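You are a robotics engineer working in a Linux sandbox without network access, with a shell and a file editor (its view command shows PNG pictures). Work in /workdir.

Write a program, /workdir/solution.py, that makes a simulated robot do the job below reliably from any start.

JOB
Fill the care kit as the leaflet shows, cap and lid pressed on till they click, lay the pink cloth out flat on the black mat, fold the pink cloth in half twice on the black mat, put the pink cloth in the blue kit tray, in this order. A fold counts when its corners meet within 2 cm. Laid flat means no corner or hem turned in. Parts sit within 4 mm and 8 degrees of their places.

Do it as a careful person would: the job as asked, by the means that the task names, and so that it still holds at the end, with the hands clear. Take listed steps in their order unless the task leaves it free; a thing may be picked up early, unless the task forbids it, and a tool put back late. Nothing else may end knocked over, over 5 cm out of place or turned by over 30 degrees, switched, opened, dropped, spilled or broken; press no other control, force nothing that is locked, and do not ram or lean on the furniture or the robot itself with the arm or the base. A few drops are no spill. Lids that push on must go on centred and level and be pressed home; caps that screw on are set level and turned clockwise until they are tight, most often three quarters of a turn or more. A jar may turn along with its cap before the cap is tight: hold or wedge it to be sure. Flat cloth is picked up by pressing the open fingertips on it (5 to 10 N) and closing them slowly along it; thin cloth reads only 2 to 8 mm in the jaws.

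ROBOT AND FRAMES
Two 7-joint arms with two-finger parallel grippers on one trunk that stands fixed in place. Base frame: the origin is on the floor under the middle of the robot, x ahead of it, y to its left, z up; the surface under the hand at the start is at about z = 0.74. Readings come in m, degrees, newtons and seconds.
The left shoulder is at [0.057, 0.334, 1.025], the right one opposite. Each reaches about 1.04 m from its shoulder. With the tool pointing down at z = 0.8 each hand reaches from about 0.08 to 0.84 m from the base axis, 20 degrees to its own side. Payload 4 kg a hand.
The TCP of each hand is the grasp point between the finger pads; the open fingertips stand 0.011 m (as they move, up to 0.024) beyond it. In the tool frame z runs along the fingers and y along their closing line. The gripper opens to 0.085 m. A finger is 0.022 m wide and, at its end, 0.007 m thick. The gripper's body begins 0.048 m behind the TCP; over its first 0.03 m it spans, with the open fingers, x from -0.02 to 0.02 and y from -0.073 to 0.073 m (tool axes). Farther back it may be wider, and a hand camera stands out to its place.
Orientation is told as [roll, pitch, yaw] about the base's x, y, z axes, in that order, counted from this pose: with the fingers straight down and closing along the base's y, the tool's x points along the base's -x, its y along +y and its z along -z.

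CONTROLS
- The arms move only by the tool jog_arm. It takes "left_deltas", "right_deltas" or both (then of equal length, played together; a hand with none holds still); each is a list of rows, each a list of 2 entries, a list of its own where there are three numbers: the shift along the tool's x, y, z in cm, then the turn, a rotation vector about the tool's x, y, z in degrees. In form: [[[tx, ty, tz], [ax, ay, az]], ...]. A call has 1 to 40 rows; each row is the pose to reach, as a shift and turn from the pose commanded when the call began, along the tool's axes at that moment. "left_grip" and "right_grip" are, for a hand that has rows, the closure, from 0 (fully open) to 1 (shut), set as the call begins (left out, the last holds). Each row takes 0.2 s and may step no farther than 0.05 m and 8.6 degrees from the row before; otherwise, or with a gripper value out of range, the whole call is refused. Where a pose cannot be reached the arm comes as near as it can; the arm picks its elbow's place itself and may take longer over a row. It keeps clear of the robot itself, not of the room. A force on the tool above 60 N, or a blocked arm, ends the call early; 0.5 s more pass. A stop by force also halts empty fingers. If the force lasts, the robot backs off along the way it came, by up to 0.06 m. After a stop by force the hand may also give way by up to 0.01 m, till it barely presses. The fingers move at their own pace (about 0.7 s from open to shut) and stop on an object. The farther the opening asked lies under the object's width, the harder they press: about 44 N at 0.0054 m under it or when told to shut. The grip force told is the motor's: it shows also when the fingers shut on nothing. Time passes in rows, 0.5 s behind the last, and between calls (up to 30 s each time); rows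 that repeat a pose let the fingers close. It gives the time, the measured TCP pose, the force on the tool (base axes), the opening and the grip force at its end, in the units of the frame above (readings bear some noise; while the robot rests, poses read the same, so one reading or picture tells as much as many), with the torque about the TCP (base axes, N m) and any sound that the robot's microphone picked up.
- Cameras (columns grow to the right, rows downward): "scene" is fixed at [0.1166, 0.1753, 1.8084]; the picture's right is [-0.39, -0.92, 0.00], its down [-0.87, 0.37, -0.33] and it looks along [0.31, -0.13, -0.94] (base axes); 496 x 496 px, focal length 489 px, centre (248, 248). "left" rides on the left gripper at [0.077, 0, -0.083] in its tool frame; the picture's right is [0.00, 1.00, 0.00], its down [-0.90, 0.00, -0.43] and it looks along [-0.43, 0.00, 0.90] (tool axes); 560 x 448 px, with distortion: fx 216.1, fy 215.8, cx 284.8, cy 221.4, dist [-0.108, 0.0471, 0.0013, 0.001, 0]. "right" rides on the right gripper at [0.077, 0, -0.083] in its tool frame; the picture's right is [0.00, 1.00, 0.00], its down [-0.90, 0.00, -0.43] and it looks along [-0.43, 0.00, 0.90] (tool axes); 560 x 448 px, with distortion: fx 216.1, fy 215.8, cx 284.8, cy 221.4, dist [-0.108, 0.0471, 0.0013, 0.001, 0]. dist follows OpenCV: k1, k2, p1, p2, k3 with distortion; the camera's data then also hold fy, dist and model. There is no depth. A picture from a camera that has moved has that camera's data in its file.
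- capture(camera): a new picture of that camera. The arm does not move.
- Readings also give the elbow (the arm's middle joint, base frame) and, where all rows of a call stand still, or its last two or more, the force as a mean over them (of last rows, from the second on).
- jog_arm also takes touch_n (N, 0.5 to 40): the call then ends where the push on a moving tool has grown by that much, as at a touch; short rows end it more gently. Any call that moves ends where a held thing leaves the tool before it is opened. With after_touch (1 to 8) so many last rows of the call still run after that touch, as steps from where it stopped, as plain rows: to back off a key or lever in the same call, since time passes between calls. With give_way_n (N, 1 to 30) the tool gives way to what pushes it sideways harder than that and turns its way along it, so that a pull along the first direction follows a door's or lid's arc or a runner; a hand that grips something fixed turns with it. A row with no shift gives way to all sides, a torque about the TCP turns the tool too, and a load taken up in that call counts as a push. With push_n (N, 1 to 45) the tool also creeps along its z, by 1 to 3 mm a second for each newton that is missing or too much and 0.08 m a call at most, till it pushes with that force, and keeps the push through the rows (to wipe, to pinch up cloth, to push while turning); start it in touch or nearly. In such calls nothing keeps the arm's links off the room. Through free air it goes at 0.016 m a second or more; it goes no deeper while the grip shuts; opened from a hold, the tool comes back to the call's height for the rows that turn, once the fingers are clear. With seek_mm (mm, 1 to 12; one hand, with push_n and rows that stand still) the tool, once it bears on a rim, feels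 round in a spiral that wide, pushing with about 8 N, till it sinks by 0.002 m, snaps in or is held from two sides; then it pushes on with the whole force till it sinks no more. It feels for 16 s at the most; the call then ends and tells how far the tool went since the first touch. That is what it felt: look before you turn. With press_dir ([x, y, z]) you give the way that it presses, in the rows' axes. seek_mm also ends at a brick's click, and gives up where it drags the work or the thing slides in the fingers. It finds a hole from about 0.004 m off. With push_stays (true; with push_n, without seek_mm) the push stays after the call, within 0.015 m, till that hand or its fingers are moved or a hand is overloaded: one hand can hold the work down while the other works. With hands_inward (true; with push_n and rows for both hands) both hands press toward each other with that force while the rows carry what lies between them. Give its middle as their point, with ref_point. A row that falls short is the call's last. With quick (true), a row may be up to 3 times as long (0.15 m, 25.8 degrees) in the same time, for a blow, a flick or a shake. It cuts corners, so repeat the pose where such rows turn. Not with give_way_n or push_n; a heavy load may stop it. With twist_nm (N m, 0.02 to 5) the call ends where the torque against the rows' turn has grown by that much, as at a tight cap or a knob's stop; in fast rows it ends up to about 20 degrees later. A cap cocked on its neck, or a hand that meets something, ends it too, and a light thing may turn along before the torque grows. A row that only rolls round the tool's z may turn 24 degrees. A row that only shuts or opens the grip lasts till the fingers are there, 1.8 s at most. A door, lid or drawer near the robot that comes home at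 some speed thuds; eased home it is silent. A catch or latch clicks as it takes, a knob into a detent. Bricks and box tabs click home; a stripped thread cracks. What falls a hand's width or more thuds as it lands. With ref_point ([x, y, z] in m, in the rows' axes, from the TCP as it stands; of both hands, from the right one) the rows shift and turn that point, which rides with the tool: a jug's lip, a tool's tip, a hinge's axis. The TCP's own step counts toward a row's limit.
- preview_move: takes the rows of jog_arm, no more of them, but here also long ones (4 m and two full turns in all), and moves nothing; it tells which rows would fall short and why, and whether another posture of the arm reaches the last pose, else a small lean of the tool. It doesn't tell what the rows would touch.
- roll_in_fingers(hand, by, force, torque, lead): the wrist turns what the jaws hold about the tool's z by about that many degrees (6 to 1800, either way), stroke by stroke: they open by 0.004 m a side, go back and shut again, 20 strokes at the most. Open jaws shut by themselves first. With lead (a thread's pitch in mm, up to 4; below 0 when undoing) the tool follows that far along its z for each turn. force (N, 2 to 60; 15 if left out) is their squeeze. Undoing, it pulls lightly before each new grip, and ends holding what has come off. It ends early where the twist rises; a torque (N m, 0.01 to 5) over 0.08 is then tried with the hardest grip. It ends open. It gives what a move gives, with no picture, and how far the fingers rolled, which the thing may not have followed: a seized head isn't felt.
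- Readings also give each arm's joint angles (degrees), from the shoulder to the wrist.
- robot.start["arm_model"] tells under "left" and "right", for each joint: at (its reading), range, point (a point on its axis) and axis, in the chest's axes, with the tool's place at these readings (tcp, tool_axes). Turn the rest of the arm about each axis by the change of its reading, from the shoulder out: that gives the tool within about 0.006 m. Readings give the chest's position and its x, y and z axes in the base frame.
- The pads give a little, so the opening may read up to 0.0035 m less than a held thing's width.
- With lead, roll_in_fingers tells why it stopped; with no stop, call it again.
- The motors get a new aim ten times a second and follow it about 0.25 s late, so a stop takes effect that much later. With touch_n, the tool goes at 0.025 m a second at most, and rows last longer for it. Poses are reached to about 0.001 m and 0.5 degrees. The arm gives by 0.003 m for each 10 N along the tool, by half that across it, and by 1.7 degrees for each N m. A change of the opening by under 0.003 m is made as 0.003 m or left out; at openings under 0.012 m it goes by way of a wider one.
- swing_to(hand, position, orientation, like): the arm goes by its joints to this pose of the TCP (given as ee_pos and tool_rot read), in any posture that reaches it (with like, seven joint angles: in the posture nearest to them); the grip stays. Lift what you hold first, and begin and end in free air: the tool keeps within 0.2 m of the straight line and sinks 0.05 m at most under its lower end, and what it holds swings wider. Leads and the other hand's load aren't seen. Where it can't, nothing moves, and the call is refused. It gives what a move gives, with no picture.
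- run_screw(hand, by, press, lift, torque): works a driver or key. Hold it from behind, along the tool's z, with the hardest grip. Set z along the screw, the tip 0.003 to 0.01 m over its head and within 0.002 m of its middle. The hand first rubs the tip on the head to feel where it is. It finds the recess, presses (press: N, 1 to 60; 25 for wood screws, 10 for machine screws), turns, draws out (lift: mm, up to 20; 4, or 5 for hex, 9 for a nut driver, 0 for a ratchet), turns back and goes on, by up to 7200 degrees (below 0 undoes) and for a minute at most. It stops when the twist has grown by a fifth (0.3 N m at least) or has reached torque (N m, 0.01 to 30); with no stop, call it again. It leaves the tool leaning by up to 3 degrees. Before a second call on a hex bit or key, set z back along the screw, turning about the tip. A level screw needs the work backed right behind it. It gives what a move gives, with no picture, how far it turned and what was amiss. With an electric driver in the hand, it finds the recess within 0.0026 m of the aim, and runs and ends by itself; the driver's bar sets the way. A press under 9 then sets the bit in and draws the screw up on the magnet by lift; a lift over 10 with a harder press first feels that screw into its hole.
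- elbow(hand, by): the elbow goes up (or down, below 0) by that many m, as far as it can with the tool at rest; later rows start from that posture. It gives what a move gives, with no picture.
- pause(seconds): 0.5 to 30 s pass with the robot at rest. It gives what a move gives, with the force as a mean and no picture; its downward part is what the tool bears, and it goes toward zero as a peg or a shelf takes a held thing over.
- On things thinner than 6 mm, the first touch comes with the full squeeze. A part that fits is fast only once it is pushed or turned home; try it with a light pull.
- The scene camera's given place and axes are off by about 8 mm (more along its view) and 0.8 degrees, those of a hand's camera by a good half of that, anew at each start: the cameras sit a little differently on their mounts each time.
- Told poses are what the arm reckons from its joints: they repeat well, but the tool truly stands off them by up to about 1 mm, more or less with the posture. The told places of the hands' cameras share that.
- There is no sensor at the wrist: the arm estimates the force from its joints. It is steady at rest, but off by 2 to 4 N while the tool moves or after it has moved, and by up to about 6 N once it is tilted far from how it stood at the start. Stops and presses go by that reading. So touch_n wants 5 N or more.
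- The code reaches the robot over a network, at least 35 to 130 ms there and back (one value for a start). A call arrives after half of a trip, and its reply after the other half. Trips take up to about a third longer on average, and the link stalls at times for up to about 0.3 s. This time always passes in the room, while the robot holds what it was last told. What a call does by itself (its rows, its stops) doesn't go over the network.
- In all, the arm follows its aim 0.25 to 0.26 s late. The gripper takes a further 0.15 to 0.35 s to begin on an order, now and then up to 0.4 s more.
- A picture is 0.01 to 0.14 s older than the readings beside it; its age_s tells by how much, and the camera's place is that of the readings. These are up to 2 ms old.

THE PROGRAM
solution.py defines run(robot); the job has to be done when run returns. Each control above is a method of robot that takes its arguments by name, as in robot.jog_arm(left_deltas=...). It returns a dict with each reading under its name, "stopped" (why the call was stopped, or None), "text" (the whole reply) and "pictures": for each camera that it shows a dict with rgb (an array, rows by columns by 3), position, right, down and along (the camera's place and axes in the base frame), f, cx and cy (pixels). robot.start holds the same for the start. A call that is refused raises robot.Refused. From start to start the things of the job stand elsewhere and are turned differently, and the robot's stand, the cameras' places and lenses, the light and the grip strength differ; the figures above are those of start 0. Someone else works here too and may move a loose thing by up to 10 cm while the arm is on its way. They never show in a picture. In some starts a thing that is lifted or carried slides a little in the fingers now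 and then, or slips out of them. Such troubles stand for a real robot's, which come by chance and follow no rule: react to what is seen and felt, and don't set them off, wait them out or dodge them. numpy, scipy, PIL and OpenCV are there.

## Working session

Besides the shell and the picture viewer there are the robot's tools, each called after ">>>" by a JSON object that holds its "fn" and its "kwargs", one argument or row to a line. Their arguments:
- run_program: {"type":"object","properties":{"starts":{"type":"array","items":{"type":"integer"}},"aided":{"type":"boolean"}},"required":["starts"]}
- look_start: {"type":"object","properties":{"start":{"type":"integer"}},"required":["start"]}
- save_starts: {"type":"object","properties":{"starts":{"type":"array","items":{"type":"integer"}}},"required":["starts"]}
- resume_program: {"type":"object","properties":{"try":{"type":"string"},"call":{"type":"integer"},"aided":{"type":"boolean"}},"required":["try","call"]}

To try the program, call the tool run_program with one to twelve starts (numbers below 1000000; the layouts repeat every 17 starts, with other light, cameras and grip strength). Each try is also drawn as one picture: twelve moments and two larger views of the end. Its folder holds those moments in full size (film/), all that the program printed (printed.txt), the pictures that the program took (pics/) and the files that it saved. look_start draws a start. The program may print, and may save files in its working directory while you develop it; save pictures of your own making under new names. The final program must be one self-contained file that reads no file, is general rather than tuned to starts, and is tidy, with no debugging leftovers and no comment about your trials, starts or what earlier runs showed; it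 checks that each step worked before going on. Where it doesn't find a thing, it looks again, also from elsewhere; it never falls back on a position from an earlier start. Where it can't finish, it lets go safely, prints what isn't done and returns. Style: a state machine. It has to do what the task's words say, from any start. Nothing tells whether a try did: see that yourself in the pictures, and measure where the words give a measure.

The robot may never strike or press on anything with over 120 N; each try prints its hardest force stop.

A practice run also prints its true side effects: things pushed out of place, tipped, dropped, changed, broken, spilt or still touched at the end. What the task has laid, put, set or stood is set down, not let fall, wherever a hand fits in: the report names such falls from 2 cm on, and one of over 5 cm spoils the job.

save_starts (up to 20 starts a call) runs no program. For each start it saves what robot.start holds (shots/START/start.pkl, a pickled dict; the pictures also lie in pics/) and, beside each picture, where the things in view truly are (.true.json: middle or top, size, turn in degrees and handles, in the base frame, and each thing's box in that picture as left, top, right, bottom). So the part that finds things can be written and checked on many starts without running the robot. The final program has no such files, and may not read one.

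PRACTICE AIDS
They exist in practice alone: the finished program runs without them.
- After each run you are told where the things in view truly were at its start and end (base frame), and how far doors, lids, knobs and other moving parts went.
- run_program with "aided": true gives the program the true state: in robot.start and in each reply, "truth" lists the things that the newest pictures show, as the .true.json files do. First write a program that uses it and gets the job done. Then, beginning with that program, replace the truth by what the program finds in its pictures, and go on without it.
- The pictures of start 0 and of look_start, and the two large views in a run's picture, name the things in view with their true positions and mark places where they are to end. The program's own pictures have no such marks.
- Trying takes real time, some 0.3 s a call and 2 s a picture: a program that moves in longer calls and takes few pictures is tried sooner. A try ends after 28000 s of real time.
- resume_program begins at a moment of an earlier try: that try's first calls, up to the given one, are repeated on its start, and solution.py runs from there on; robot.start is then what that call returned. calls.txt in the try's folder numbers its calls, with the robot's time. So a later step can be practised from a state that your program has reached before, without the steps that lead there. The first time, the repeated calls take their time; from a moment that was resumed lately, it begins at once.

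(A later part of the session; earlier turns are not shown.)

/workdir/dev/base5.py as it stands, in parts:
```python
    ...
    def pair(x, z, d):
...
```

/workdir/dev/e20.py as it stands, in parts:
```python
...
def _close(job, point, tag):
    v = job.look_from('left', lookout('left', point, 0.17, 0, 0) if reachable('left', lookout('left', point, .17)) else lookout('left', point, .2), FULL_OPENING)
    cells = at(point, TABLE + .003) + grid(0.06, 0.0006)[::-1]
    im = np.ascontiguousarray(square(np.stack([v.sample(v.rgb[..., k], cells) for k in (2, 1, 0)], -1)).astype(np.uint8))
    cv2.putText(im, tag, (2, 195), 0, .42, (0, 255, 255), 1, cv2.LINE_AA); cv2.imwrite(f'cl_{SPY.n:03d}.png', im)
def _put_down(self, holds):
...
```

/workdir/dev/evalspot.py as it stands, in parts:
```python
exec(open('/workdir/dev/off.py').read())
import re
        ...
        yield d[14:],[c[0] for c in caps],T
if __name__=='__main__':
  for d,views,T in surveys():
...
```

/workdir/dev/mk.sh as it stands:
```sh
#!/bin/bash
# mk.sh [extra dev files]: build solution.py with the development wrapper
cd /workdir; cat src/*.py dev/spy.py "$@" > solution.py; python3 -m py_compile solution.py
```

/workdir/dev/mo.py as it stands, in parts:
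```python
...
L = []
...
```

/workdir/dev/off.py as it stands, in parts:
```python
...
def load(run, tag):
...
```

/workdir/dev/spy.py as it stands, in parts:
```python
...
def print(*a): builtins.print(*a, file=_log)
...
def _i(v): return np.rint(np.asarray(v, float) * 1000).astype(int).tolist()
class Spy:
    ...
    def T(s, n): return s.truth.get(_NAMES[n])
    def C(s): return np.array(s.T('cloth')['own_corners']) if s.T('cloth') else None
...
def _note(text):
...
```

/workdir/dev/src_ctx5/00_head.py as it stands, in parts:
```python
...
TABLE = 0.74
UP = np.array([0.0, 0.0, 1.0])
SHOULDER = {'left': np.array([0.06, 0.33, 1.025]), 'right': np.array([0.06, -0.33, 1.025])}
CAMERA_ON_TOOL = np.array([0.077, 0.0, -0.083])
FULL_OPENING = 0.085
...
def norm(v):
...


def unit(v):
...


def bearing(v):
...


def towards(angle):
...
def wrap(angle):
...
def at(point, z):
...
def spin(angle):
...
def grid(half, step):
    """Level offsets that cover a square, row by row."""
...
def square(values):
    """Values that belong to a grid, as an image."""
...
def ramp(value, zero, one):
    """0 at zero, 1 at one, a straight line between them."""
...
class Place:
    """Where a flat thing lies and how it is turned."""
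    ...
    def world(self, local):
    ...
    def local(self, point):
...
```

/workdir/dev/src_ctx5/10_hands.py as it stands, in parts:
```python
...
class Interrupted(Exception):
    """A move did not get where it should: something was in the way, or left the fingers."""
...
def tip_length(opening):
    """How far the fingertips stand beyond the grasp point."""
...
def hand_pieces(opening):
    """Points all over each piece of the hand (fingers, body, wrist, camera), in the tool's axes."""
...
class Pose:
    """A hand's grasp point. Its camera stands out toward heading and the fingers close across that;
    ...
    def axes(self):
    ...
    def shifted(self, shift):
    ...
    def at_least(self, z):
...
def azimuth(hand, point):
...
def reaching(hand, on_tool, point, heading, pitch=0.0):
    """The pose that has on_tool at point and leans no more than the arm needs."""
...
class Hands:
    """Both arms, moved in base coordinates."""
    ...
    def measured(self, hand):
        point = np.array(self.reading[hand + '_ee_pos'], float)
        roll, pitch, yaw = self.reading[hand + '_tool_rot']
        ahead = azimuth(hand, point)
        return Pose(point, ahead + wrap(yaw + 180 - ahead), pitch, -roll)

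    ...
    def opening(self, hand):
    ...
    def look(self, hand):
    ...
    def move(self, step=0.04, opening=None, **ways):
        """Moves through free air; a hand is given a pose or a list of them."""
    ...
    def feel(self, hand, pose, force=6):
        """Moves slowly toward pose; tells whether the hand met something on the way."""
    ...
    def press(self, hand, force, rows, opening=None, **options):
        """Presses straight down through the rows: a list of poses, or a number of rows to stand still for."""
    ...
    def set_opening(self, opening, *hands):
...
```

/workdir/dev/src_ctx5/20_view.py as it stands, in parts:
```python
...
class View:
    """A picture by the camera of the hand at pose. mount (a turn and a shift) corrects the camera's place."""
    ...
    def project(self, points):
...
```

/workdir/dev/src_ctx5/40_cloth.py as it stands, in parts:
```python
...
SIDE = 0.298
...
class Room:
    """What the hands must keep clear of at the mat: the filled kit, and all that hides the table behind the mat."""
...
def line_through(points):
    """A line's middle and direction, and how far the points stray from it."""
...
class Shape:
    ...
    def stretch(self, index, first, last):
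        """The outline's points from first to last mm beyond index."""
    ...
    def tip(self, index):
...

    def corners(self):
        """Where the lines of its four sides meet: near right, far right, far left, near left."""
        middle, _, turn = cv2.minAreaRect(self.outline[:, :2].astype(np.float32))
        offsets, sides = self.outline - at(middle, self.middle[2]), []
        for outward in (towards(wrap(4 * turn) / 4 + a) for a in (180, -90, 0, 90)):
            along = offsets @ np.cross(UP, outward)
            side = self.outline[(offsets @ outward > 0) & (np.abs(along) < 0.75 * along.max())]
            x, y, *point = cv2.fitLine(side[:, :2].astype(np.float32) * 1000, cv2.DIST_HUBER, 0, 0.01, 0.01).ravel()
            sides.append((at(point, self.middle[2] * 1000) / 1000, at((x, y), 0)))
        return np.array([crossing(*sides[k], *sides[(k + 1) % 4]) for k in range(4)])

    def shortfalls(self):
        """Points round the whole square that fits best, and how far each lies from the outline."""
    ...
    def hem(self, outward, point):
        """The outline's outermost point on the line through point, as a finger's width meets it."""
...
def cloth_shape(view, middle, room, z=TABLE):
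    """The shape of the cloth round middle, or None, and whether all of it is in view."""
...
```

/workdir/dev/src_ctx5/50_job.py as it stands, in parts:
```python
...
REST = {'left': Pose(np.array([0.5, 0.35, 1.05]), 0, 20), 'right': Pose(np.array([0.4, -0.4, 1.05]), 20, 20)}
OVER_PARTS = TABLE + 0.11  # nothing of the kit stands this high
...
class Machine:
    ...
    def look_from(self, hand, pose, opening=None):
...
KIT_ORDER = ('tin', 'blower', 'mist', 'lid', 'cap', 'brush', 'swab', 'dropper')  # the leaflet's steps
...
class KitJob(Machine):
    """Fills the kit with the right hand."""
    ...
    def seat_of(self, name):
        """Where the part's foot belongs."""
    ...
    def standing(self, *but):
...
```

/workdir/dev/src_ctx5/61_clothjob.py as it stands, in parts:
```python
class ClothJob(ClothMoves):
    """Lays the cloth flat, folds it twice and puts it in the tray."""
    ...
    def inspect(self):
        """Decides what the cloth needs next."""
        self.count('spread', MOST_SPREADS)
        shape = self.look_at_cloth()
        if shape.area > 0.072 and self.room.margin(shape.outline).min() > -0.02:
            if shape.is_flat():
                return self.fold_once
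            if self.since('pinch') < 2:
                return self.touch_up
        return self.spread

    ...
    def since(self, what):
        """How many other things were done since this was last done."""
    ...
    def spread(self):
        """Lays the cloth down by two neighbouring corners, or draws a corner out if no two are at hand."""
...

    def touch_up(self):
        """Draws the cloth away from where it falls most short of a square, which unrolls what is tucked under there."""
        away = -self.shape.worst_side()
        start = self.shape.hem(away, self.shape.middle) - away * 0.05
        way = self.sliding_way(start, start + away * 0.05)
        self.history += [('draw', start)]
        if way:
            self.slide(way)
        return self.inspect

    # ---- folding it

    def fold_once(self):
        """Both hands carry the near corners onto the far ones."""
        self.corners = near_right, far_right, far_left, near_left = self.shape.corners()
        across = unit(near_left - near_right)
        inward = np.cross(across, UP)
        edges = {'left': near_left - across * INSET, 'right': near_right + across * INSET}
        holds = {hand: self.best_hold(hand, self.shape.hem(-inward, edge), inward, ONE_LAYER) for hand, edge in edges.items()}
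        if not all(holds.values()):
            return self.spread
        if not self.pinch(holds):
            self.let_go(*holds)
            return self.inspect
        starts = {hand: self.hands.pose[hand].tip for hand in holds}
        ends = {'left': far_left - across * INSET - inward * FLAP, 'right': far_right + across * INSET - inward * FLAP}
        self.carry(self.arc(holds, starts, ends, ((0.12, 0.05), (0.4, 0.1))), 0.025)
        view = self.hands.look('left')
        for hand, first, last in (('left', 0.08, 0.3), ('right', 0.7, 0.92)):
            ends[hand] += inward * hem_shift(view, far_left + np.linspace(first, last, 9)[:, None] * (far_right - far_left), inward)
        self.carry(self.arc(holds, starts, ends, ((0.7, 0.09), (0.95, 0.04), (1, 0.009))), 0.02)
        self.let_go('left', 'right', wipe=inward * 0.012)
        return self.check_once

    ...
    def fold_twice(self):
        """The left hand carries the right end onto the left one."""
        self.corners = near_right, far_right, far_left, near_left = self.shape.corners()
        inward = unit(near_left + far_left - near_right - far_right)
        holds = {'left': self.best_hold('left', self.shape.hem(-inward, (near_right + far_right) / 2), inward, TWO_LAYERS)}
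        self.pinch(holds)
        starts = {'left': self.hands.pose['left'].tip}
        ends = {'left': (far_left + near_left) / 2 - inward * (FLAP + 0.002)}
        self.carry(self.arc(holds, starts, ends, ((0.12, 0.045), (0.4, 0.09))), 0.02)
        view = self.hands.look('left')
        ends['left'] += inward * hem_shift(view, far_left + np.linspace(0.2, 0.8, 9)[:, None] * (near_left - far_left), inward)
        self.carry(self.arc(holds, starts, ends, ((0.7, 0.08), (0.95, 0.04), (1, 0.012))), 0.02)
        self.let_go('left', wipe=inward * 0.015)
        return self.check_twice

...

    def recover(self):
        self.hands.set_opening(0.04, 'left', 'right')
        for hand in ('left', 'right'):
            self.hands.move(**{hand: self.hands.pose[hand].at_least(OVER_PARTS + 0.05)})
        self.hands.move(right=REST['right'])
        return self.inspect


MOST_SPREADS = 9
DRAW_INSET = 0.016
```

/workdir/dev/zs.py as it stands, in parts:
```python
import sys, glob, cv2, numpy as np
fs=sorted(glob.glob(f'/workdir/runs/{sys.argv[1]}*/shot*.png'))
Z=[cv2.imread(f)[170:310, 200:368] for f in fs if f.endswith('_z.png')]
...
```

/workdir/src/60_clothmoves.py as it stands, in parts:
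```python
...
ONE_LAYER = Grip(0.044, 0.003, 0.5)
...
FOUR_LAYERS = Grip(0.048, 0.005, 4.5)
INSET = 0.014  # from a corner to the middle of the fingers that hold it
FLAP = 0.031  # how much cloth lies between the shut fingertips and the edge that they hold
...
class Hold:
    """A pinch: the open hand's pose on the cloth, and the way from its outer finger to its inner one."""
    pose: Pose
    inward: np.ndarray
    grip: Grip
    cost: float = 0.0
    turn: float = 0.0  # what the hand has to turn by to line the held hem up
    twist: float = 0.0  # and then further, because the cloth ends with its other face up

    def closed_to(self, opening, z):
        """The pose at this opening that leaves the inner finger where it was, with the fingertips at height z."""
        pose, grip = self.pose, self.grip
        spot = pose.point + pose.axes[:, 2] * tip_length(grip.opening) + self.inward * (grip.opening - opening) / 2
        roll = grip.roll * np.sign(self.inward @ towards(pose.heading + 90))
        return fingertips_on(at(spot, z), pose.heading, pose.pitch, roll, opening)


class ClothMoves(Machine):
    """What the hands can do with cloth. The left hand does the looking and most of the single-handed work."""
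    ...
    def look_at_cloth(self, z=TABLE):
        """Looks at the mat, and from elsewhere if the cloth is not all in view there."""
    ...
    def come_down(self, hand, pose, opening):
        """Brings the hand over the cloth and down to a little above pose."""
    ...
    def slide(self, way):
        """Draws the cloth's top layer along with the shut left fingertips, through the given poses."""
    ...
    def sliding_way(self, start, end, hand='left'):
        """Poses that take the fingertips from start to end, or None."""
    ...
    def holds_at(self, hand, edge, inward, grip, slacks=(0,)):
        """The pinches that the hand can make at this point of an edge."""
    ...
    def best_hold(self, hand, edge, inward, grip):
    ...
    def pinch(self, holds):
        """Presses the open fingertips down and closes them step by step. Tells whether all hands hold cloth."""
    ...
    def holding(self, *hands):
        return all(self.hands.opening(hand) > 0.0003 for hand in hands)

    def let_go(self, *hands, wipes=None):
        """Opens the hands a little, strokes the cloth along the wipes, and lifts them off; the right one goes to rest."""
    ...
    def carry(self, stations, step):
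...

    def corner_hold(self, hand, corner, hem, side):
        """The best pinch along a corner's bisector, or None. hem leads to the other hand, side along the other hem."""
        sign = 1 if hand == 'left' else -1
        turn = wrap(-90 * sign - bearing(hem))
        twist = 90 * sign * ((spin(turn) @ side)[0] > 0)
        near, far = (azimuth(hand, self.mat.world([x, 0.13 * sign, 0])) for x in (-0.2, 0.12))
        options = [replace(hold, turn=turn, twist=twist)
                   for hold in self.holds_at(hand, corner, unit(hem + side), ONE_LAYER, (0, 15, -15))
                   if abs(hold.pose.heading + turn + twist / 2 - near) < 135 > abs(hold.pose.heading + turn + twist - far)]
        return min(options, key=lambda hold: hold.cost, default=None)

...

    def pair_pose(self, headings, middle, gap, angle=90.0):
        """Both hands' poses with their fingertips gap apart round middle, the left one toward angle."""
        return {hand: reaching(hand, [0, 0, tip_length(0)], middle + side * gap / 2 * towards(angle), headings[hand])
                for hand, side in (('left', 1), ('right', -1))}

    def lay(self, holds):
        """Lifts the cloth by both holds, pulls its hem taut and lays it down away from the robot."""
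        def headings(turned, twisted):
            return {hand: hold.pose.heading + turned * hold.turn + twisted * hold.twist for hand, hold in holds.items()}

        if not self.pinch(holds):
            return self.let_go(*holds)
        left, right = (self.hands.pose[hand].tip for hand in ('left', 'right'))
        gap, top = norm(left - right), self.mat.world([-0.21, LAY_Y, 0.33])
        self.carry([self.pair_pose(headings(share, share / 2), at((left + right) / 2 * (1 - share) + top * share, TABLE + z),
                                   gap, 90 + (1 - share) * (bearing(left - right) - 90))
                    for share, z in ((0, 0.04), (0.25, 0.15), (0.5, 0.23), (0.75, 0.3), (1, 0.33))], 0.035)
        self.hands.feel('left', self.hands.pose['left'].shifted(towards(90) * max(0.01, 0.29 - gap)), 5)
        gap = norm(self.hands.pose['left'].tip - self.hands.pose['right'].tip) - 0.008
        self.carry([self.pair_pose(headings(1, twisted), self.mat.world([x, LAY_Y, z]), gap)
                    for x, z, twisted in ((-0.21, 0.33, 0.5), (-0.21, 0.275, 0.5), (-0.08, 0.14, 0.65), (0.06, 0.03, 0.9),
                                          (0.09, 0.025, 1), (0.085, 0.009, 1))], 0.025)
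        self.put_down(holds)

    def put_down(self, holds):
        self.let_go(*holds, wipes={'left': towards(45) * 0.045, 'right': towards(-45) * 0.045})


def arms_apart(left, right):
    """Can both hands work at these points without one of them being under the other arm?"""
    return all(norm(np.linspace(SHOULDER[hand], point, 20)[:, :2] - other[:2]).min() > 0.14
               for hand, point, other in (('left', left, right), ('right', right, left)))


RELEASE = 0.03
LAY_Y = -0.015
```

View /workdir/v/m.png

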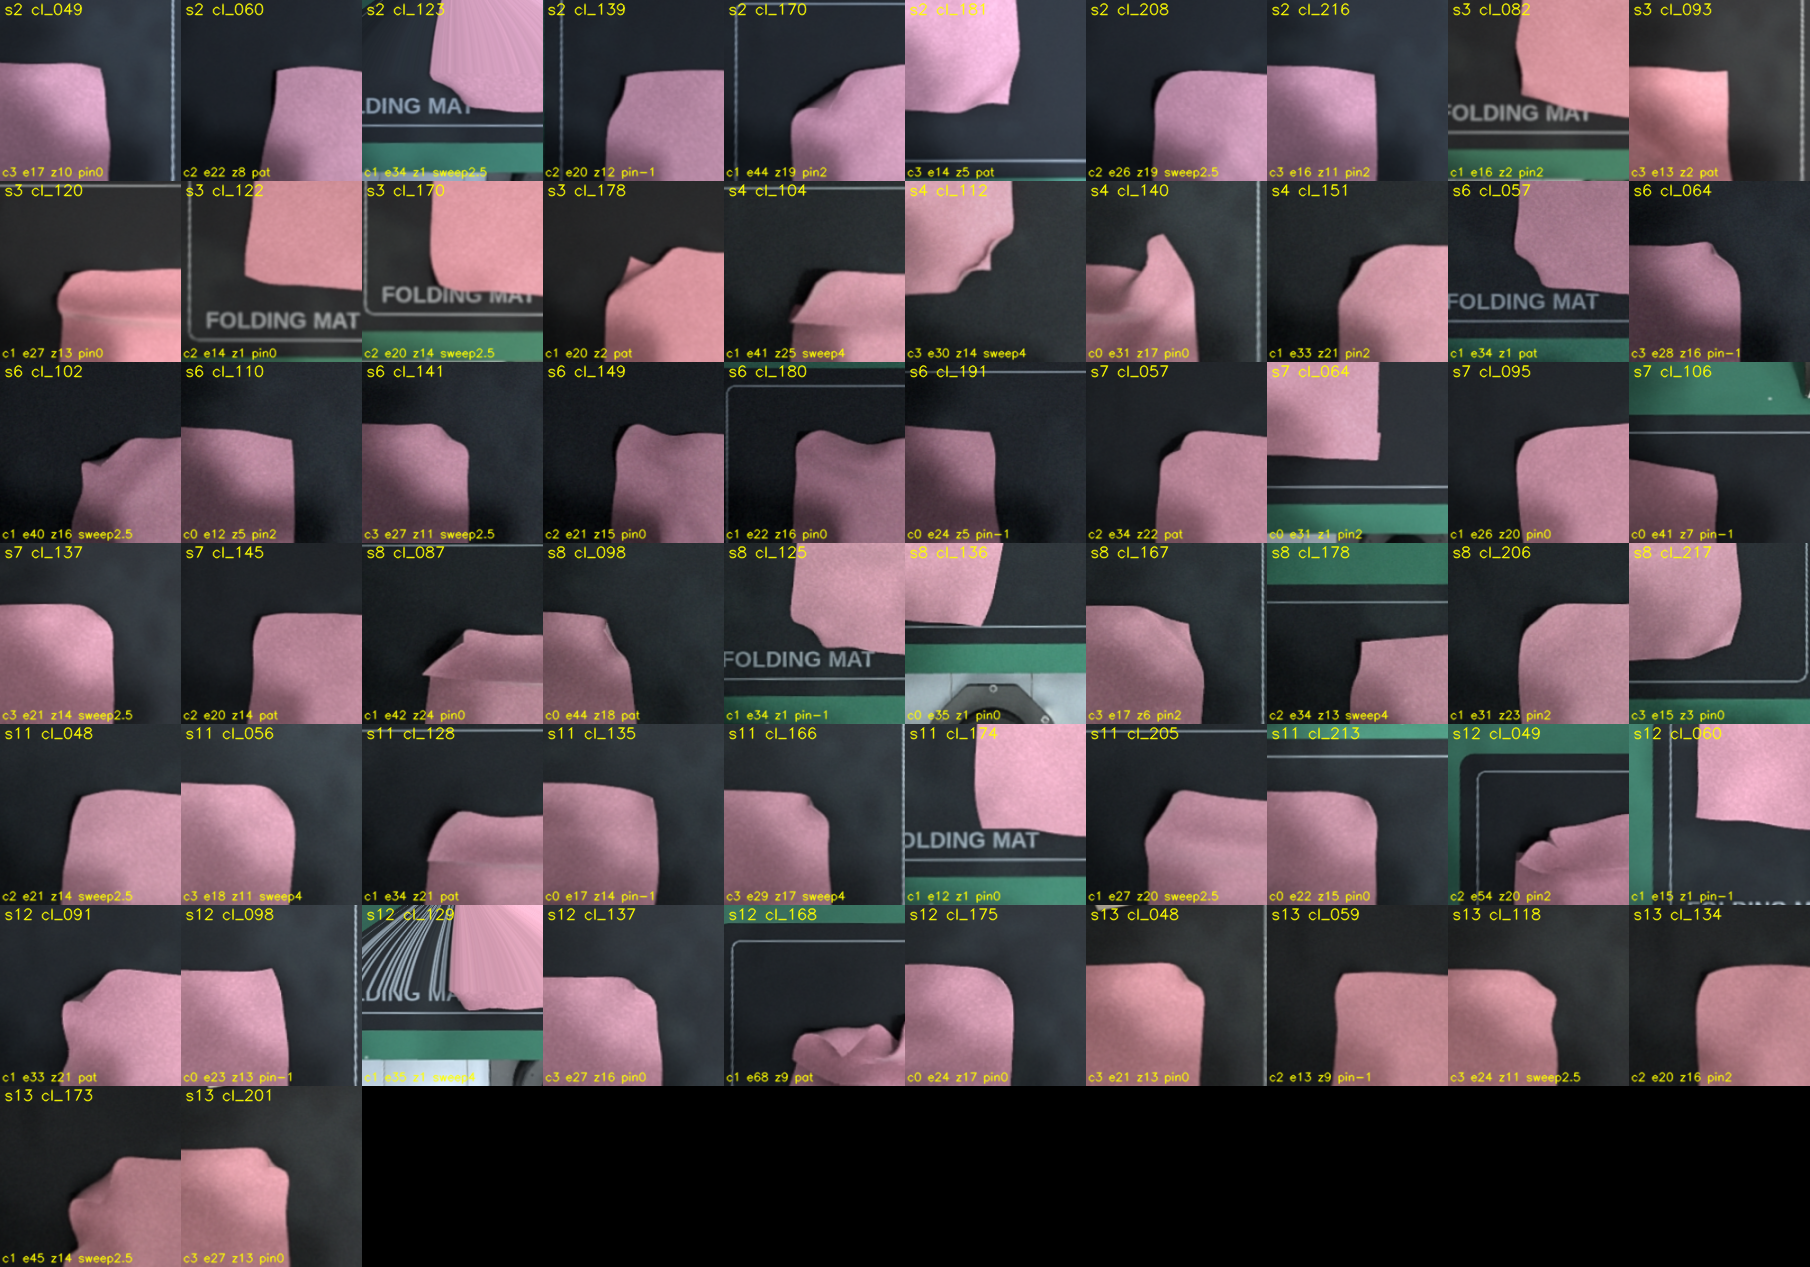

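```bash
cd /workdir && grep -h "align" runs/048_start6/log.txt | tail -1; cat > dev/res.py <<'E'


# ---- set-up for resumed experiments (aided): truth for mat and tray, no obstacles
def setup(robot, mat=(0.432, 0.08), mount=(0.00025,0.00195,-0.0047,0.00213,-0.0015,0.0072)):
    robot.start = robot.pause(seconds=0.5)
    hands = Hands(robot); kit = KitJob(hands); hands.mounts['left'] = np.array(mount)
    kit.tray = Place(np.array([mat[0] - .007, mat[1] - .34, TABLE]))
    for n in KIT_ORDER: kit.seated[n] = kit.tray.local(kit.seat_of(n))
    job = SPY.job = ClothJob(hands, kit.tray, kit.standing())
    job.mat = Place(at(mat, TABLE))
    job.room = Room(job.mat, [], job.tray, job.standing)
    job.room.gaps = np.maximum(job.mat.origin[0] + 0.25 - square(job.mat.origin + grid(0.6, Room.STEP))[..., 0], 0)
    return job
def variant():
    f = '/workdir/dev/counter'; n = int(open(f).read()); open(f, 'w').write(str(n + 1)); return n
def shot(job, tag, hand='left'):
    v = job.hands.look(hand); cv2.imwrite(f'shot_{SPY.n:03d}_{tag}.png', v.rgb[..., ::-1].astype(np.uint8)); return v
def say(job, tag):
    print('SAY', tag, _i(SPY.C() - job.mat.origin), 'top', _i(SPY.T('cloth')['top_z'] - TABLE), SPY.T('cloth')['lies_open'])
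E
cat > dev/e21.py <<'E'
def oblique(job, point, tag):
    """a low view of point from the side"""
    heading = -70 if point[1] < job.mat.origin[1] else -20
    pose = Pose(point, heading, 45).holding(CAMERA_ON_TOOL, at(point - towards(heading) * 0.12 + towards(heading + 90) * 0.07, TABLE + .12))
    pose = reaching('left', CAMERA_ON_TOOL, at(point + towards(-90) * 0.13 * np.sign(point[1] - job.mat.origin[1]) * -1, TABLE + .135), 0)
    v = job.look_from('left', pose, FULL_OPENING); u, w = v.project(at(point, TABLE)).astype(int)
    im = np.pad(v.rgb[..., ::-1].astype(np.uint8), ((60, 60), (60, 60), (0, 0)))[w:w + 120, u:u + 120]
    im = cv2.resize(im, None, fx=2.5, fy=2.5, interpolation=cv2.INTER_CUBIC); cv2.putText(im, tag, (2, 290), 0, .5, (0, 255, 255), 1, cv2.LINE_AA); cv2.imwrite(f'cl_{SPY.n:03d}.png', im); say(job, tag)
def _run(robot):
    job = setup(robot, (0.582, 0.23)); H = job.hands; job.look_at_cloth(); say(job, 'start')
    robot.pause(seconds=30); say(job, 'waited')
    mid = job.shape.middle
    for k, force, rows in ((2, 25, 15), (3, 40, 40)):
        c = at(SPY.C()[k], TABLE); inward = unit(mid - c); oblique(job, c, f'c{k} before')
        for stop in (.004, .018):
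            c = at(SPY.C()[k], TABLE)
            way = job.sliding_way(c + inward * .05, c + inward * stop); job.come_down('left', way[0], 0.0)
            H.move(left=[way[0].shifted(UP * .003), way[-1].shifted(UP * .003)], step=.005); say(job, 'swept')
            H.press('left', force, rows); say(job, f'pressing {force}')
            H.move(left=H.pose['left'].shifted(UP * .05)); say(job, f'c{k} pressed at {stop}')
        oblique(job, c, f'c{k} ironed')
    for k in (1, 0):
        c = at(SPY.C()[k], TABLE); inward = unit(mid - c)
        hold = job.best_hold('left', c, inward, ONE_LAYER); job.pinch({'left': hold}); say(job, f'c{k} pinched {H.opening("left")}')
        if k == 0: robot.pause(seconds=20)
        job.let_go('left'); oblique(job, c, f'c{k} released')
        c2 = c + inward * .07; way = job.sliding_way(c2, c2 + inward * .03); job.slide(way); oblique(job, c, f'c{k} dragged')
E
python3 - <<'E'
import re
l=[x for x in open('/workdir/runs/048_start6/log.txt') if 'align' in x][-1]
m=eval(re.findall(r'\[[^\]]*\]',l)[1]); print(m)
s=open('/workdir/dev/e21.py').read().replace("setup(robot, (0.582, 0.23))", f"setup(robot, (0.582, 0.23), {[x/1000 for x in m]})"); open('/workdir/dev/e21.py','w').write(s)
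E
dev/mk.sh dev/res.py dev/e21.py; tail -2 runs/048_start6/calls.txt
```

```text
    align ([582.4, 229.2], 0.07, [-3.1, -1.4, 7.0, 2.1, -2.9, 11.9], 1.02)
[-3.1, -1.4, 7.0, 2.1, -2.9, 11.9]
68 149.4 s jog_arm
69 149.4 s capture
```

>>> {"fn": "resume_program", "kwargs": {
  "try": "048_start6",
  "call": 69,
  "aided": true
}}

```text
start 6: the program ran to its end; ended at 331 s after 73 calls; force stops 0; side effects: none; picture: runs/050_start6/film.png
truly, at the start (base frame, m): blue mist bottle middle [0.586, -0.287, 0.784], turned 28.0 degrees; red dust blower middle [0.652, -0.44, 0.784], turned -96.0 degrees; silver polish tin middle [0.735, -0.428, 0.755], turned 74.0 degrees; brown dropper bottle middle [0.643, -0.256, 0.774], turned -45.0 degrees; green swab tube middle [0.421, -0.387, 0.773], turned 37.0 degrees; yellow port brush middle [0.515, -0.356, 0.77], turned 163.0 degrees; orange pump cap middle [0.465, -0.431, 0.754], turned -83.0 degrees; purple tin lid middle [0.457, -0.255, 0.745], turned 7.0 degrees; pink cloth middle [0.96, 0.333, 0.761], its own corners [[1.028, 0.234, 0.753], [0.98, 0.332, 0.74], [0.984, 0.478, 0.742], [0.868, 0.281, 0.741]], 32% lying open; black mat top [0.582, 0.23, 0.74], turned -90.0 degrees; kit case top [0.622, -0.11, 0.744], turned -90.0 degrees; pocketed middle frame middle [0.597, -0.525, 0.756], turned -90.0 degrees; blue kit tray middle [0.575, -0.11, 0.752], turned -90.0 degrees; wide parts rest middle [0.597, -0.575, 0.746], turned -90.0 degrees; copper backed screen middle [0.597, -0.625, 0.754], turned -90.0 degrees; care kit leaflet middle [0.884, -0.18, 0.873], turned -93.0 degrees
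truly, at the end (base frame, m): blue mist bottle middle [0.586, -0.287, 0.784], turned 28.0 degrees; red dust blower middle [0.652, -0.44, 0.784], turned -96.0 degrees; silver polish tin middle [0.735, -0.428, 0.755], turned 74.0 degrees; brown dropper bottle middle [0.643, -0.256, 0.774], turned -45.0 degrees; green swab tube middle [0.421, -0.387, 0.773], turned 37.0 degrees; yellow port brush middle [0.515, -0.356, 0.77], turned 163.0 degrees; orange pump cap middle [0.465, -0.431, 0.754], turned -83.0 degrees; purple tin lid middle [0.457, -0.255, 0.745], turned 7.0 degrees; pink cloth middle [0.557, 0.224, 0.743], its own corners [[0.426, 0.103, 0.741], [0.441, 0.356, 0.741], [0.704, 0.361, 0.75], [0.688, 0.078, 0.75]], 89% lying open; black mat top [0.582, 0.23, 0.74], turned -90.0 degrees; kit case top [0.622, -0.11, 0.744], turned -90.0 degrees; blue kit tray middle [0.575, -0.11, 0.752], turned -90.0 degrees; pocketed middle frame middle [0.597, -0.525, 0.756], turned -90.0 degrees; wide parts rest middle [0.597, -0.575, 0.746], turned -90.0 degrees; copper backed screen middle [0.597, -0.625, 0.754], turned -90.0 degrees
97 P1.5 S P0.0 S
```

```bash
cd /workdir && grep SAY runs/050*/log.txt; python3 dev/mo.py 050 'cl_*' ':' 4 1.0
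```

```text
SAY start [[-185, -147, 1], [-164, 149, 1], [123, 129, 11], [104, -150, 8]] top 11 0.99
SAY waited [[-185, -147, 1], [-164, 149, 1], [123, 129, 11], [104, -150, 8]] top 11 0.99
SAY c2 before [[-185, -147, 1], [-164, 149, 1], [123, 129, 11], [104, -150, 8]] top 11 0.99
SAY swept [[-185, -147, 1], [-164, 149, 1], [125, 132, 3], [104, -150, 8]] top 8 0.99
SAY pressing 25 [[-185, -147, 1], [-164, 149, 1], [125, 132, 0], [104, -150, 8]] top 8 0.99
SAY c2 pressed at 0.004 [[-185, -147, 1], [-164, 149, 1], [123, 131, 10], [104, -150, 8]] top 10 0.99
SAY swept [[-185, -147, 1], [-164, 149, 1], [123, 132, 7], [104, -150, 8]] top 8 0.99
SAY pressing 25 [[-185, -147, 1], [-164, 149, 1], [124, 133, 0], [104, -150, 8]] top 8 0.99
SAY c2 pressed at 0.018 [[-185, -147, 1], [-164, 149, 1], [123, 131, 9], [104, -150, 8]] top 9 0.99
SAY c2 ironed [[-185, -147, 1], [-164, 149, 1], [123, 131, 9], [104, -150, 8]] top 9 0.99
SAY c3 before [[-185, -147, 1], [-164, 149, 1], [123, 131, 9], [104, -150, 8]] top 9 0.99
SAY swept [[-185, -147, 1], [-164, 149, 1], [123, 132, 9], [109, -155, 2]] top 9 0.99
SAY pressing 40 [[-185, -147, 1], [-164, 149, 1], [123, 132, 9], [111, -155, 0]] top 9 1.0
SAY c3 pressed at 0.004 [[-185, -147, 1], [-164, 149, 1], [123, 132, 9], [107, -152, 10]] top 10 0.99
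SAY swept [[-185, -147, 1], [-164, 149, 1], [123, 132, 9], [107, -152, 10]] top 10 0.99
SAY pressing 40 [[-185, -147, 1], [-164, 149, 1], [123, 132, 9], [109, -153, 8]] top 9 1.0
SAY c3 pressed at 0.018 [[-185, -147, 1], [-164, 149, 1], [123, 132, 9], [107, -152, 10]] top 10 1.0
SAY c3 ironed [[-185, -147, 1], [-164, 149, 1], [123, 132, 9], [107, -152, 10]] top 10 1.0
SAY c1 pinched 0.0015 [[-185, -147, 1], [-142, 117, 9], [123, 131, 9], [107, -152, 10]] top 27 0.98
SAY c1 released [[-185, -147, 1], [-155, 134, 1], [123, 131, 9], [107, -152, 10]] top 17 0.99
SAY c1 dragged [[-185, -147, 1], [-141, 126, 1], [123, 131, 9], [107, -152, 10]] top 20 0.94
SAY c0 pinched 0.0 [[-156, -122, 1], [-141, 126, 1], [122, 131, 10], [106, -152, 10]] top 20 0.9
SAY c0 released [[-168, -125, 2], [-141, 126, 1], [122, 131, 10], [106, -152, 10]] top 20 0.91
SAY c0 dragged [[-156, -127, 1], [-141, 126, 1], [122, 131, 10], [106, -152, 10]] top 25 0.89
```

View /workdir/v/m.png

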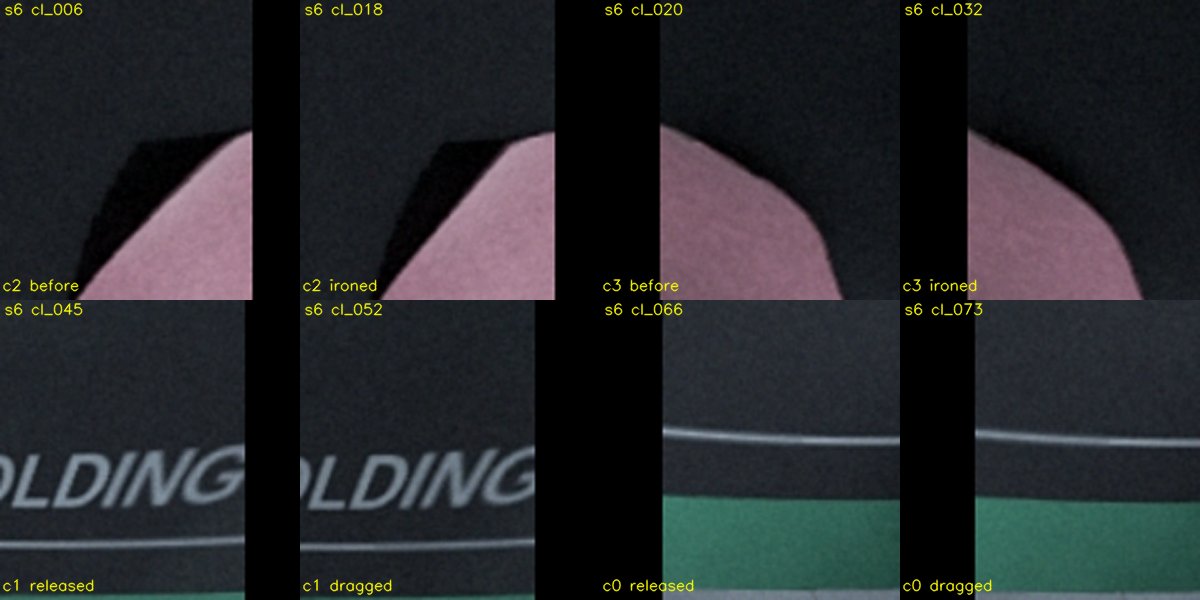

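```bash
cd /workdir; cat dev/p3.py | tail -16; grep -A1 -E "grip': 0\.[0-9]" runs/045*/log.txt | grep cloth | tail -2; tail -5 runs/045*/log.txt | cut -c1-200
```

```text
    for o in np.arange(w - dw, 0.0115, -dw):
        lean(H, hand, [pose(o, -depth)], o); zs.append(row()); film and shot(job, 'z')
    lean(H, hand, [pose(0.004, -last)] * 3, 0.0); zs.append(row()); film and shot(job, 'z')
    lean(H, hand, [pose(0.004, 0.002)] * 2); H.pose[hand] = pose(0.004, 0.002)
    print('PINCH', ' '.join(zs), H.opening(hand), H.reading[hand + '_gripper_force'])
def fold2(job, short=0.030, wipe=0.015, top=0.09, t=0.5, **kw):
    H = job.hands; nr, fr, fl, nl = job.shape.corners(); along = unit(at(nl + fl - nr - fr, 0))
    hem = at(job.shape.hem(-along, fr + (nr - fr) * t), TABLE); goal = at(job.shape.hem(along, fl + (nl - fl) * t), TABLE) - along * short
    pinch3(job, hem, along, bearing(along) - 90, **kw); q = replace(H.pose['left'], roll=0); start = at(H.pose['left'].tip, TABLE)
    way = [q.holding([0, 0, tip_length(0)], start + (goal - start) * t + UP * z) for t, z in ((.12, top / 2), (.4, top), (.7, top * .9), (.95, .04), (1, .012))]
    H.move(left=way[:2], step=0.02); shot(job, 'mid'); print('PINCH held', H.opening('left'), _i(SPY.C() - job.mat.origin))
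    if SPY.C()[1][2] < TABLE + 0.02 and SPY.C()[1][1] < -0.02: return SPY.C()
    H.move(left=way[2:], step=0.02); shot(job, 'down')
    H.play({'left': [way[-1]] * 2}, 0.03)
    H.move(left=[way[-1].shifted(along * wipe - UP * 0.003), way[-1].shifted(along * wipe + UP * 0.05)], step=0.01)
    return over(job, "fold2")
      cloth [[110, 140, 19], [106, 142, 25], [99, 139, 4], [104, 137, 16]] 0.25
      cloth [[111, 144, 3], [115, 147, 3], [99, 140, 1], [109, 142, 2]] 0.26
  NOTE 0.25/0.26
  NOTE gap [3, 5] all 18 z [3, 3, 1, 2]
    cloth_shape (0.0224, [([-36, 1], 89, 0.2), ([118, 1], 87, 0.3), ([113, 149], 96, 0.9), ([-31, 159], 84, 1.3)])
RESULT fold2 [[12, 4, 2], [16, 7, 2], [0, 0, 0], [10, 2, 1]] 18
STORY 0.48/0.51 gap [14, 14] all 292 z [5, 5, 7, 19] 0.25/0.26 gap [3, 5] all 18 z [3, 3, 1, 2]
```

```bash
cd /workdir && python3 - <<'E'
p='src/40_cloth.py'; s=open(p).read()
s=s.replace('''    def corners(self):
        """Where the lines''','''    def edge(self, tip, way, distance):
        """The outline at this distance from the tip, counterclockwise (way 1) or clockwise (-1):
        its point, its direction away from the tip, and how far it strays from a straight line on the way."""
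        mm = round(distance * 1000)
        point, along, _ = line_through(self.stretch(tip.index, (mm - 16) * way, (mm + 17) * way))
        return point, along, line_through(self.stretch(tip.index, 5 * way, (mm + 17) * way))[2]

    def corners(self):
        """Where the lines''')
open(p,'w').write(s)

p='src/60_clothmoves.py'; s=open(p).read()
s=s.replace('''    twist: float = 0.0  # and then further, because the cloth ends with its other face up
''','')
s=s.replace('''INSET = 0.014  # from a corner to the middle of the fingers that hold it''','''INSET = 0.05  # from a corner to where its hem is pinched; any nearer, the crease would curl the corner up''')
s=s.replace("self.hands.opening(hand) > 0.0003 for","self.hands.opening(hand) > 0.001 for")
a=s.index('    def corner_hold(self'); b=s.index('    def pair_pose(self')
s=s[:a]+'''    def corner_holds(self, hand, tip, way):
        """The pinches near a tip, best on the hem that leads (way) to the other hand, else on its other hem."""
        sign = 1 if hand == 'left' else -1
        spots = [azimuth(hand, self.mat.world([x, 0.1 * sign, 0])) for x in (-0.2, 0.12)]
        for side, inset, extra in ((way, INSET, 0), (way, 0.035, 2), (-way, 0.035, 4)):
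            point, along, stray = self.shape.edge(tip, side, inset)
            inward = np.cross(UP, along) * side
            turn = wrap(-90 * sign - bearing(along if side == way else inward))
            for hold in self.holds_at(hand, point, inward, ONE_LAYER, (0, 15, -15)):
                if all(abs(hold.pose.heading + turn - spot) < 135 for spot in spots):
                    yield replace(hold, turn=turn, cost=hold.cost + extra + 6 * ramp(stray, 0.002, 0.008))

    def pair_holds(self, first, second):
        """Holds for both hands at two tips that follow each other counterclockwise, or None."""
        ends, pairs = [(first, 1), (second, -1)], []
        for left, right in (ends, ends[::-1]):
            if left[0].point[1] > right[0].point[1] - 0.05:
                pairs += itertools.product(self.corner_holds('left', *left), self.corner_holds('right', *right))
        for left, right in sorted(pairs, key=lambda pair: pair[0].cost + pair[1].cost):
            if hands_apart(left.pose, right.pose):
                return {'left': left, 'right': right}

'''+s[b:]
a=s.index('    def lay(self')
s=s[:a]+'''    def lay(self, holds):
        """Lifts the cloth by both holds, pulls its hem taut and lays it down away from the robot."""
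        def headings(share):
            return {hand: hold.pose.heading + share * hold.turn for hand, hold in holds.items()}

        if not self.pinch(holds):
            return self.let_go(*holds)
        left, right = (self.hands.pose[hand].tip for hand in ('left', 'right'))
        gap, top = norm(left - right), self.mat.world([-0.1, LAY_Y, 0])
        self.carry([self.pair_pose(headings(share), at((left + right) / 2 * (1 - share) + top * share, TABLE + z),
                                   gap, 90 + (1 - share) * (bearing(left - right) - 90))
                    for share, z in ((0, 0.04), (0.25, 0.15), (0.5, 0.23), (0.75, 0.3), (1, 0.32))], 0.035)
        self.hands.feel('left', self.hands.pose['left'].shifted(towards(90) * max(0.01, 0.29 - gap)), 5)
        if not self.holding(*holds):
            raise Interrupted('the cloth slipped')
        gap = norm(self.hands.pose['left'].tip - self.hands.pose['right'].tip) - 0.008
        self.carry([self.pair_pose(headings(1), self.mat.world([x, LAY_Y, z]), gap)
                    for x, z in ((-0.2, 0.31), (-0.2, 0.26), (-0.08, 0.13), (0.05, 0.03), (0.085, 0.009))], 0.025)
        self.put_down(holds, towards(0))

    def put_down(self, holds, onward):
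        self.let_go(*holds, wipes=dict.fromkeys(holds, onward * 0.045))


def hands_apart(left, right):
    """Can both hands take these poses without meeting, or one of them being under the other arm?"""
    body = np.vstack(hand_pieces(ONE_LAYER.opening))[::3]
    one, other = (pose.point + body @ pose.axes.T for pose in (left, right))
    return norm(one[:, None] - other).min() > 0.07 and all(
        norm(np.linspace(SHOULDER[hand], own.point, 20)[:, :2] - beside.point[:2]).min() > 0.14
        for hand, own, beside in (('left', left, right), ('right', right, left)))


RELEASE = 0.03
LAY_Y = -0.015
'''
open(p,'w').write(s)

p='src/61_clothjob.py'; s=open(p).read()
s=s.replace('''            if self.since('pinch') < 2:
                return self.touch_up
''','')
a=s.index('    def touch_up(self'); b=s.index('    # ---- folding it')
s=s[:a]+s[b:]
s=s.replace("self.let_go('left', 'right', wipe=inward * 0.012)","self.put_down(holds, inward)").replace("self.let_go('left', wipe=inward * 0.015)","self.put_down(holds, inward)")
s=s.replace("(0.95, 0.04), (1, 0.012))","(0.95, 0.04), (1, 0.009))")
s=s.replace("(('left', 0.08, 0.3), ('right', 0.7, 0.92))","(('left', 0.08, 0.35), ('right', 0.65, 0.92))")
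a=s.index('    def recover(self'); b=s.index('MOST_SPREADS = ')
s=s[:a]+'''    def recover(self):
        """Trails what is still held down onto the mat, lets go and clears the hands away."""
        poses = dict(self.hands.pose)
        held = [hand for hand in poses if 0.0003 < self.hands.opening(hand) < 0.012 and poses[hand].tip[2] > TABLE + 0.05]
        if held:
            middle = np.mean([poses[hand].tip for hand in held], 0)
            for x, sink in ((-0.1, 0), (0.05, middle[2] - TABLE - 0.012)):
                shift = [self.mat.origin[0] + x - middle[0], 0, 0]
                self.hands.move(**{hand: reaching(hand, [0, 0, tip_length(0)], poses[hand].tip + shift - UP * sink, poses[hand].heading)
                                   for hand in held}, step=0.025)
        self.hands.set_opening(0.04, 'left', 'right')
        for hand in ('left', 'right'):
            self.hands.move(**{hand: self.hands.pose[hand].at_least(OVER_PARTS + 0.05)})
        self.hands.move(right=REST['right'])
        return self.inspect


'''+s[b:]
open(p,'w').write(s)
E
cat > dev/e22.py <<'E'
import random
def _errs(job):
    P = job.shape.shortfalls()[0]; Q = P[[0, 4, 11, 15]]; C = SPY.C()
    return norm(C[:, None] - Q).min(1), C, Q[norm(C[:, None] - Q).argmin(1)]
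def _put_down(self, holds, onward):
    V = (random.choice([4, 8]), random.choice([25, 40, 55]))
    self.hands.move(**{h: self.hands.pose[h].shifted(UP * (V[0] - 9) / 1000) for h in holds}, step=.005)
    jaws = [round(self.hands.opening(h) * 1000, 1) for h in holds]; C0 = SPY.C(); a0 = self.shape.area / SIDE ** 2
    tips = [self.hands.pose[h].tip for h in holds]
    self.let_go(*holds, wipes={h: onward * V[1] / 1000 for h in holds})
    head = f'REL {SPY.state} h={V[0]} len={V[1]} jaws={jaws}'; _note(f'{V[0]}/{V[1]}')
    if SPY.state == 'spread':
        self.look_at_cloth(); self.looked = True; e, C, Q = _errs(self); o = np.argsort(-C[:, 0])
        flip = [round(float((spin(h.turn) @ h.inward)[0])) for h in holds.values()]
        print(head, f'flip={flip} gap={_i(norm(tips[0] - tips[1]))} a={a0:.2f}->{self.shape.area / SIDE ** 2:.2f} open={SPY.T("cloth")["lies_open"]} err={_i(e[o])} z={_i(C[o, 2] - TABLE)}')
    else:
        self.look_at_cloth(TABLE + .003); C = SPY.C(); B = self.before
        if SPY.state == 'fold_once':
            o = np.argsort(B[:, 0]); near, far = (sorted(k, key=lambda i: -B[i, 1]) for k in (o[:2], o[2:])); self.order = near, far
            print(head, 'L', _i(C[near[0]] - C[far[0]]), 'R', _i(C[near[1]] - C[far[1]]), 'z', _i(C[near + far, 2] - TABLE), f'a={self.shape.area / SIDE ** 2:.2f}', 'far moved', _i((C - B)[far, 0]))
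        else:
            near, far = self.order; print(head, [_i(C[i] - C[far[0]]) for i in (near[0], near[1], far[1])], f'a={self.shape.area / SIDE ** 2:.2f}')
ClothMoves.put_down = _put_down
_pinch0 = ClothMoves.pinch
def _pinch(self, holds):
    self.before = SPY.C(); return _pinch0(self, holds)
ClothMoves.pinch = _pinch
_look0 = ClothMoves.look_at_cloth
def _look(self, z=TABLE):
    if getattr(self, 'looked', False): self.looked = False; return self.shape
    return _look0(self, z)
ClothMoves.look_at_cloth = _look
_inspect0 = ClothJob.inspect
def _inspect(self):
    if SPY.last['time_s'] > 330: return None
    return _inspect0(self)
ClothJob.inspect = _inspect
E
dev/mk.sh dev/nokit.py dev/e22.py && cat dev/off.py && cat > dev/t1.py <<'E'
# offline: plan the next spreading step for saved cloth views
import sys, glob, pickle, time
exec(open('/workdir/dev/off.py').read())
class R:
    start = {h + k: v for h in ('left', 'right') for k, v in (('_ee_pos', [.5, 0, 1]), ('_tool_rot', [0, 0, 0]))}
def job_for(f):
    pic, q, w, mount, truth = pickle.load(open(f, 'rb')); T = {t['name']: t for t in truth or []}
    if 'black mat' not in T: return None
    view = View(pic, Pose(*q), w, mount); mat = Place(at(T['black mat'].get('top', T['black mat'].get('centre')), TABLE))
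    job = ClothJob(Hands(R), Place(mat.origin + [-.007, -.34, 0]), []); job.mat = mat; job.room = Room(mat, [view], job.tray, [])
    job.room.gaps = np.maximum(mat.origin[0] + 0.22 - square(mat.origin + grid(0.6, Room.STEP))[..., 0], 0)
    job.shape, whole = cloth_shape(view, mat.origin, job.room)
    return job if whole else None
if __name__ == '__main__':
  for d in sorted(glob.glob(f'/workdir/runs/{sys.argv[1]}*')):
    for g in eval('sorted(glob.glob(d + "/dbg*"))[' + sys.argv[2] + ']'):
        job = job_for(g.replace('dbg', 'cap').replace('png', 'pkl'))
        if not job: continue
        job.lay = lambda holds: print('  lay', [(h[0], round(float(x.cost), 1), round(x.turn), round(x.pose.pitch), round(float((spin(x.turn) @ x.inward)[0]))) for h, x in holds.items()], end='')
        t = time.time(); print(g[-24:], f'{job.shape.area / SIDE ** 2:.2f}', end=''); r = job.spread(); print(' ', r.__name__, f'{time.time() - t:.1f}s')
E
python3 dev/t1.py 047 1:3
```

```text
import glob, json, pickle, os, sys, time
_src = ''.join(open(f).read() for f in sorted(glob.glob('/workdir/src/*.py')))
exec(compile(_src, '/workdir/v/built.py', 'exec')); open('/workdir/v/built.py', 'w').write(_src)
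def load(run, tag):
    f = glob.glob(f'/workdir/runs/{run}/cap_*_{tag}.pkl')
    return pickle.load(open(f[0], 'rb')) if f else (None, None)
def sheet(L, cols, name='/workdir/v/m.png'):
    L = [np.clip(x, 0, 255).astype(np.uint8) for x in L]
    L = [np.dstack([x] * 3) if x.ndim == 2 else x for x in L]
    while len(L) % cols: L.append(np.zeros_like(L[0]))
    cv2.imwrite(name, np.vstack([np.hstack(L[i:i + cols]) for i in range(0, len(L), cols)])[:, :, ::-1])
NAMES = dict(tin='silver polish tin', blower='red dust blower', mist='blue mist bottle', lid='purple tin lid', cap='orange pump cap', brush='yellow port brush', swab='green swab tube', dropper='brown dropper bottle')

def cap(d, n, opening=0.085):
    """(View, truth dict) of capture n of run folder d"""
    c = pickle.load(open(f'/workdir/runs/{d}/cap_{n:03d}.pkl', 'rb'))
    if len(c) == 4:
        pic, o, m, t = c
        A = np.array([pic['right'], pic['down'], pic['along']]).T @ np.array([[0, 1, 0], [-.9026, 0, -.4305], [-.4305, 0, .9026]])
        r, p, h = Rotation.from_matrix(A * [1, -1, -1]).as_euler('xyz', degrees=True)
        pose = Pose(o, h, -p, r).holding(CAMERA_ON_TOOL, o)
    else:
        pic, q, opening, m, t = c; pose = Pose(*q)
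    return View(pic, pose, opening, m), {x['name']: x for x in t or []}
s/047_start0/dbg_026.png 0.46  draw_out 4.5s
s/047_start0/dbg_042.png 0.86  lay [('l', 2.5, -5, 0, 1), ('r', 0.2, -3, 0, 1)]  inspect 1.8s
s/047_start1/dbg_048.png 0.74  lay [('l', 0.5, 18, 0, 1), ('r', 5.3, 17, 0, 1)]  inspect 1.4s
s/047_start1/dbg_065.png 0.52  draw_out 1.7s
/047_start10/dbg_072.png 0.97  lay [('l', 0.5, 12, 0, 1), ('r', 1.6, -1, 0, 1)]  inspect 1.5s
/047_start10/dbg_090.png 0.97  lay [('l', 0.8, 2, 0, 1), ('r', 1.6, -2, 0, 1)]  inspect 1.1s
/047_start11/dbg_026.png 0.75  lay [('l', 2.2, 33, 0, 1), ('r', 0.0, 31, 0, 1)]  inspect 0.4s
/047_start11/dbg_039.png 0.75  lay [('l', 1.4, -80, 0, 1), ('r', 4.6, -64, 21, 0)]  inspect 0.6s
s/047_start2/dbg_027.png 0.73  lay [('l', 0.3, 25, 0, 1), ('r', 4.2, -11, 0, 0)]  inspect 0.7s
s/047_start2/dbg_044.png 0.78  lay [('l', 3.5, 7, 0, 1), ('r', 1.1, 0, 0, 1)]  inspect 2.6s
s/047_start3/dbg_041.png 0.73  lay [('l', 2.4, 0, 0, -1), ('r', 6.5, -11, 36, 0)]  inspect 0.4s
s/047_start3/dbg_055.png 0.74  lay [('l', 2.7, -2, 0, -1), ('r', 6.4, -12, 45, 0)]  inspect 0.2s
s/047_start5/dbg_065.png 0.82  lay [('l', 1.1, -4, 0, 1), ('r', 1.6, -7, 0, 1)]  inspect 1.4s
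s/047_start5/dbg_082.png 0.48  draw_out 2.3s
s/047_start6/dbg_053.png 0.97  lay [('l', 0.4, 8, 0, 1), ('r', 1.6, -3, 0, 1)]  inspect 1.0s
s/047_start6/dbg_071.png 0.94  lay [('l', 4.0, 4, 0, 0), ('r', 0.7, 6, 21, -1)]  inspect 1.7s
s/047_start8/dbg_027.png 0.71  lay [('l', 3.1, -74, 0, -1), ('r', 6.6, -79, 36, 0)]  inspect 2.8s
s/047_start8/dbg_044.png 0.90  lay [('l', 0.7, 0, 0, -1), ('r', 2.8, 0, 0, -1)]  inspect 2.1s
```

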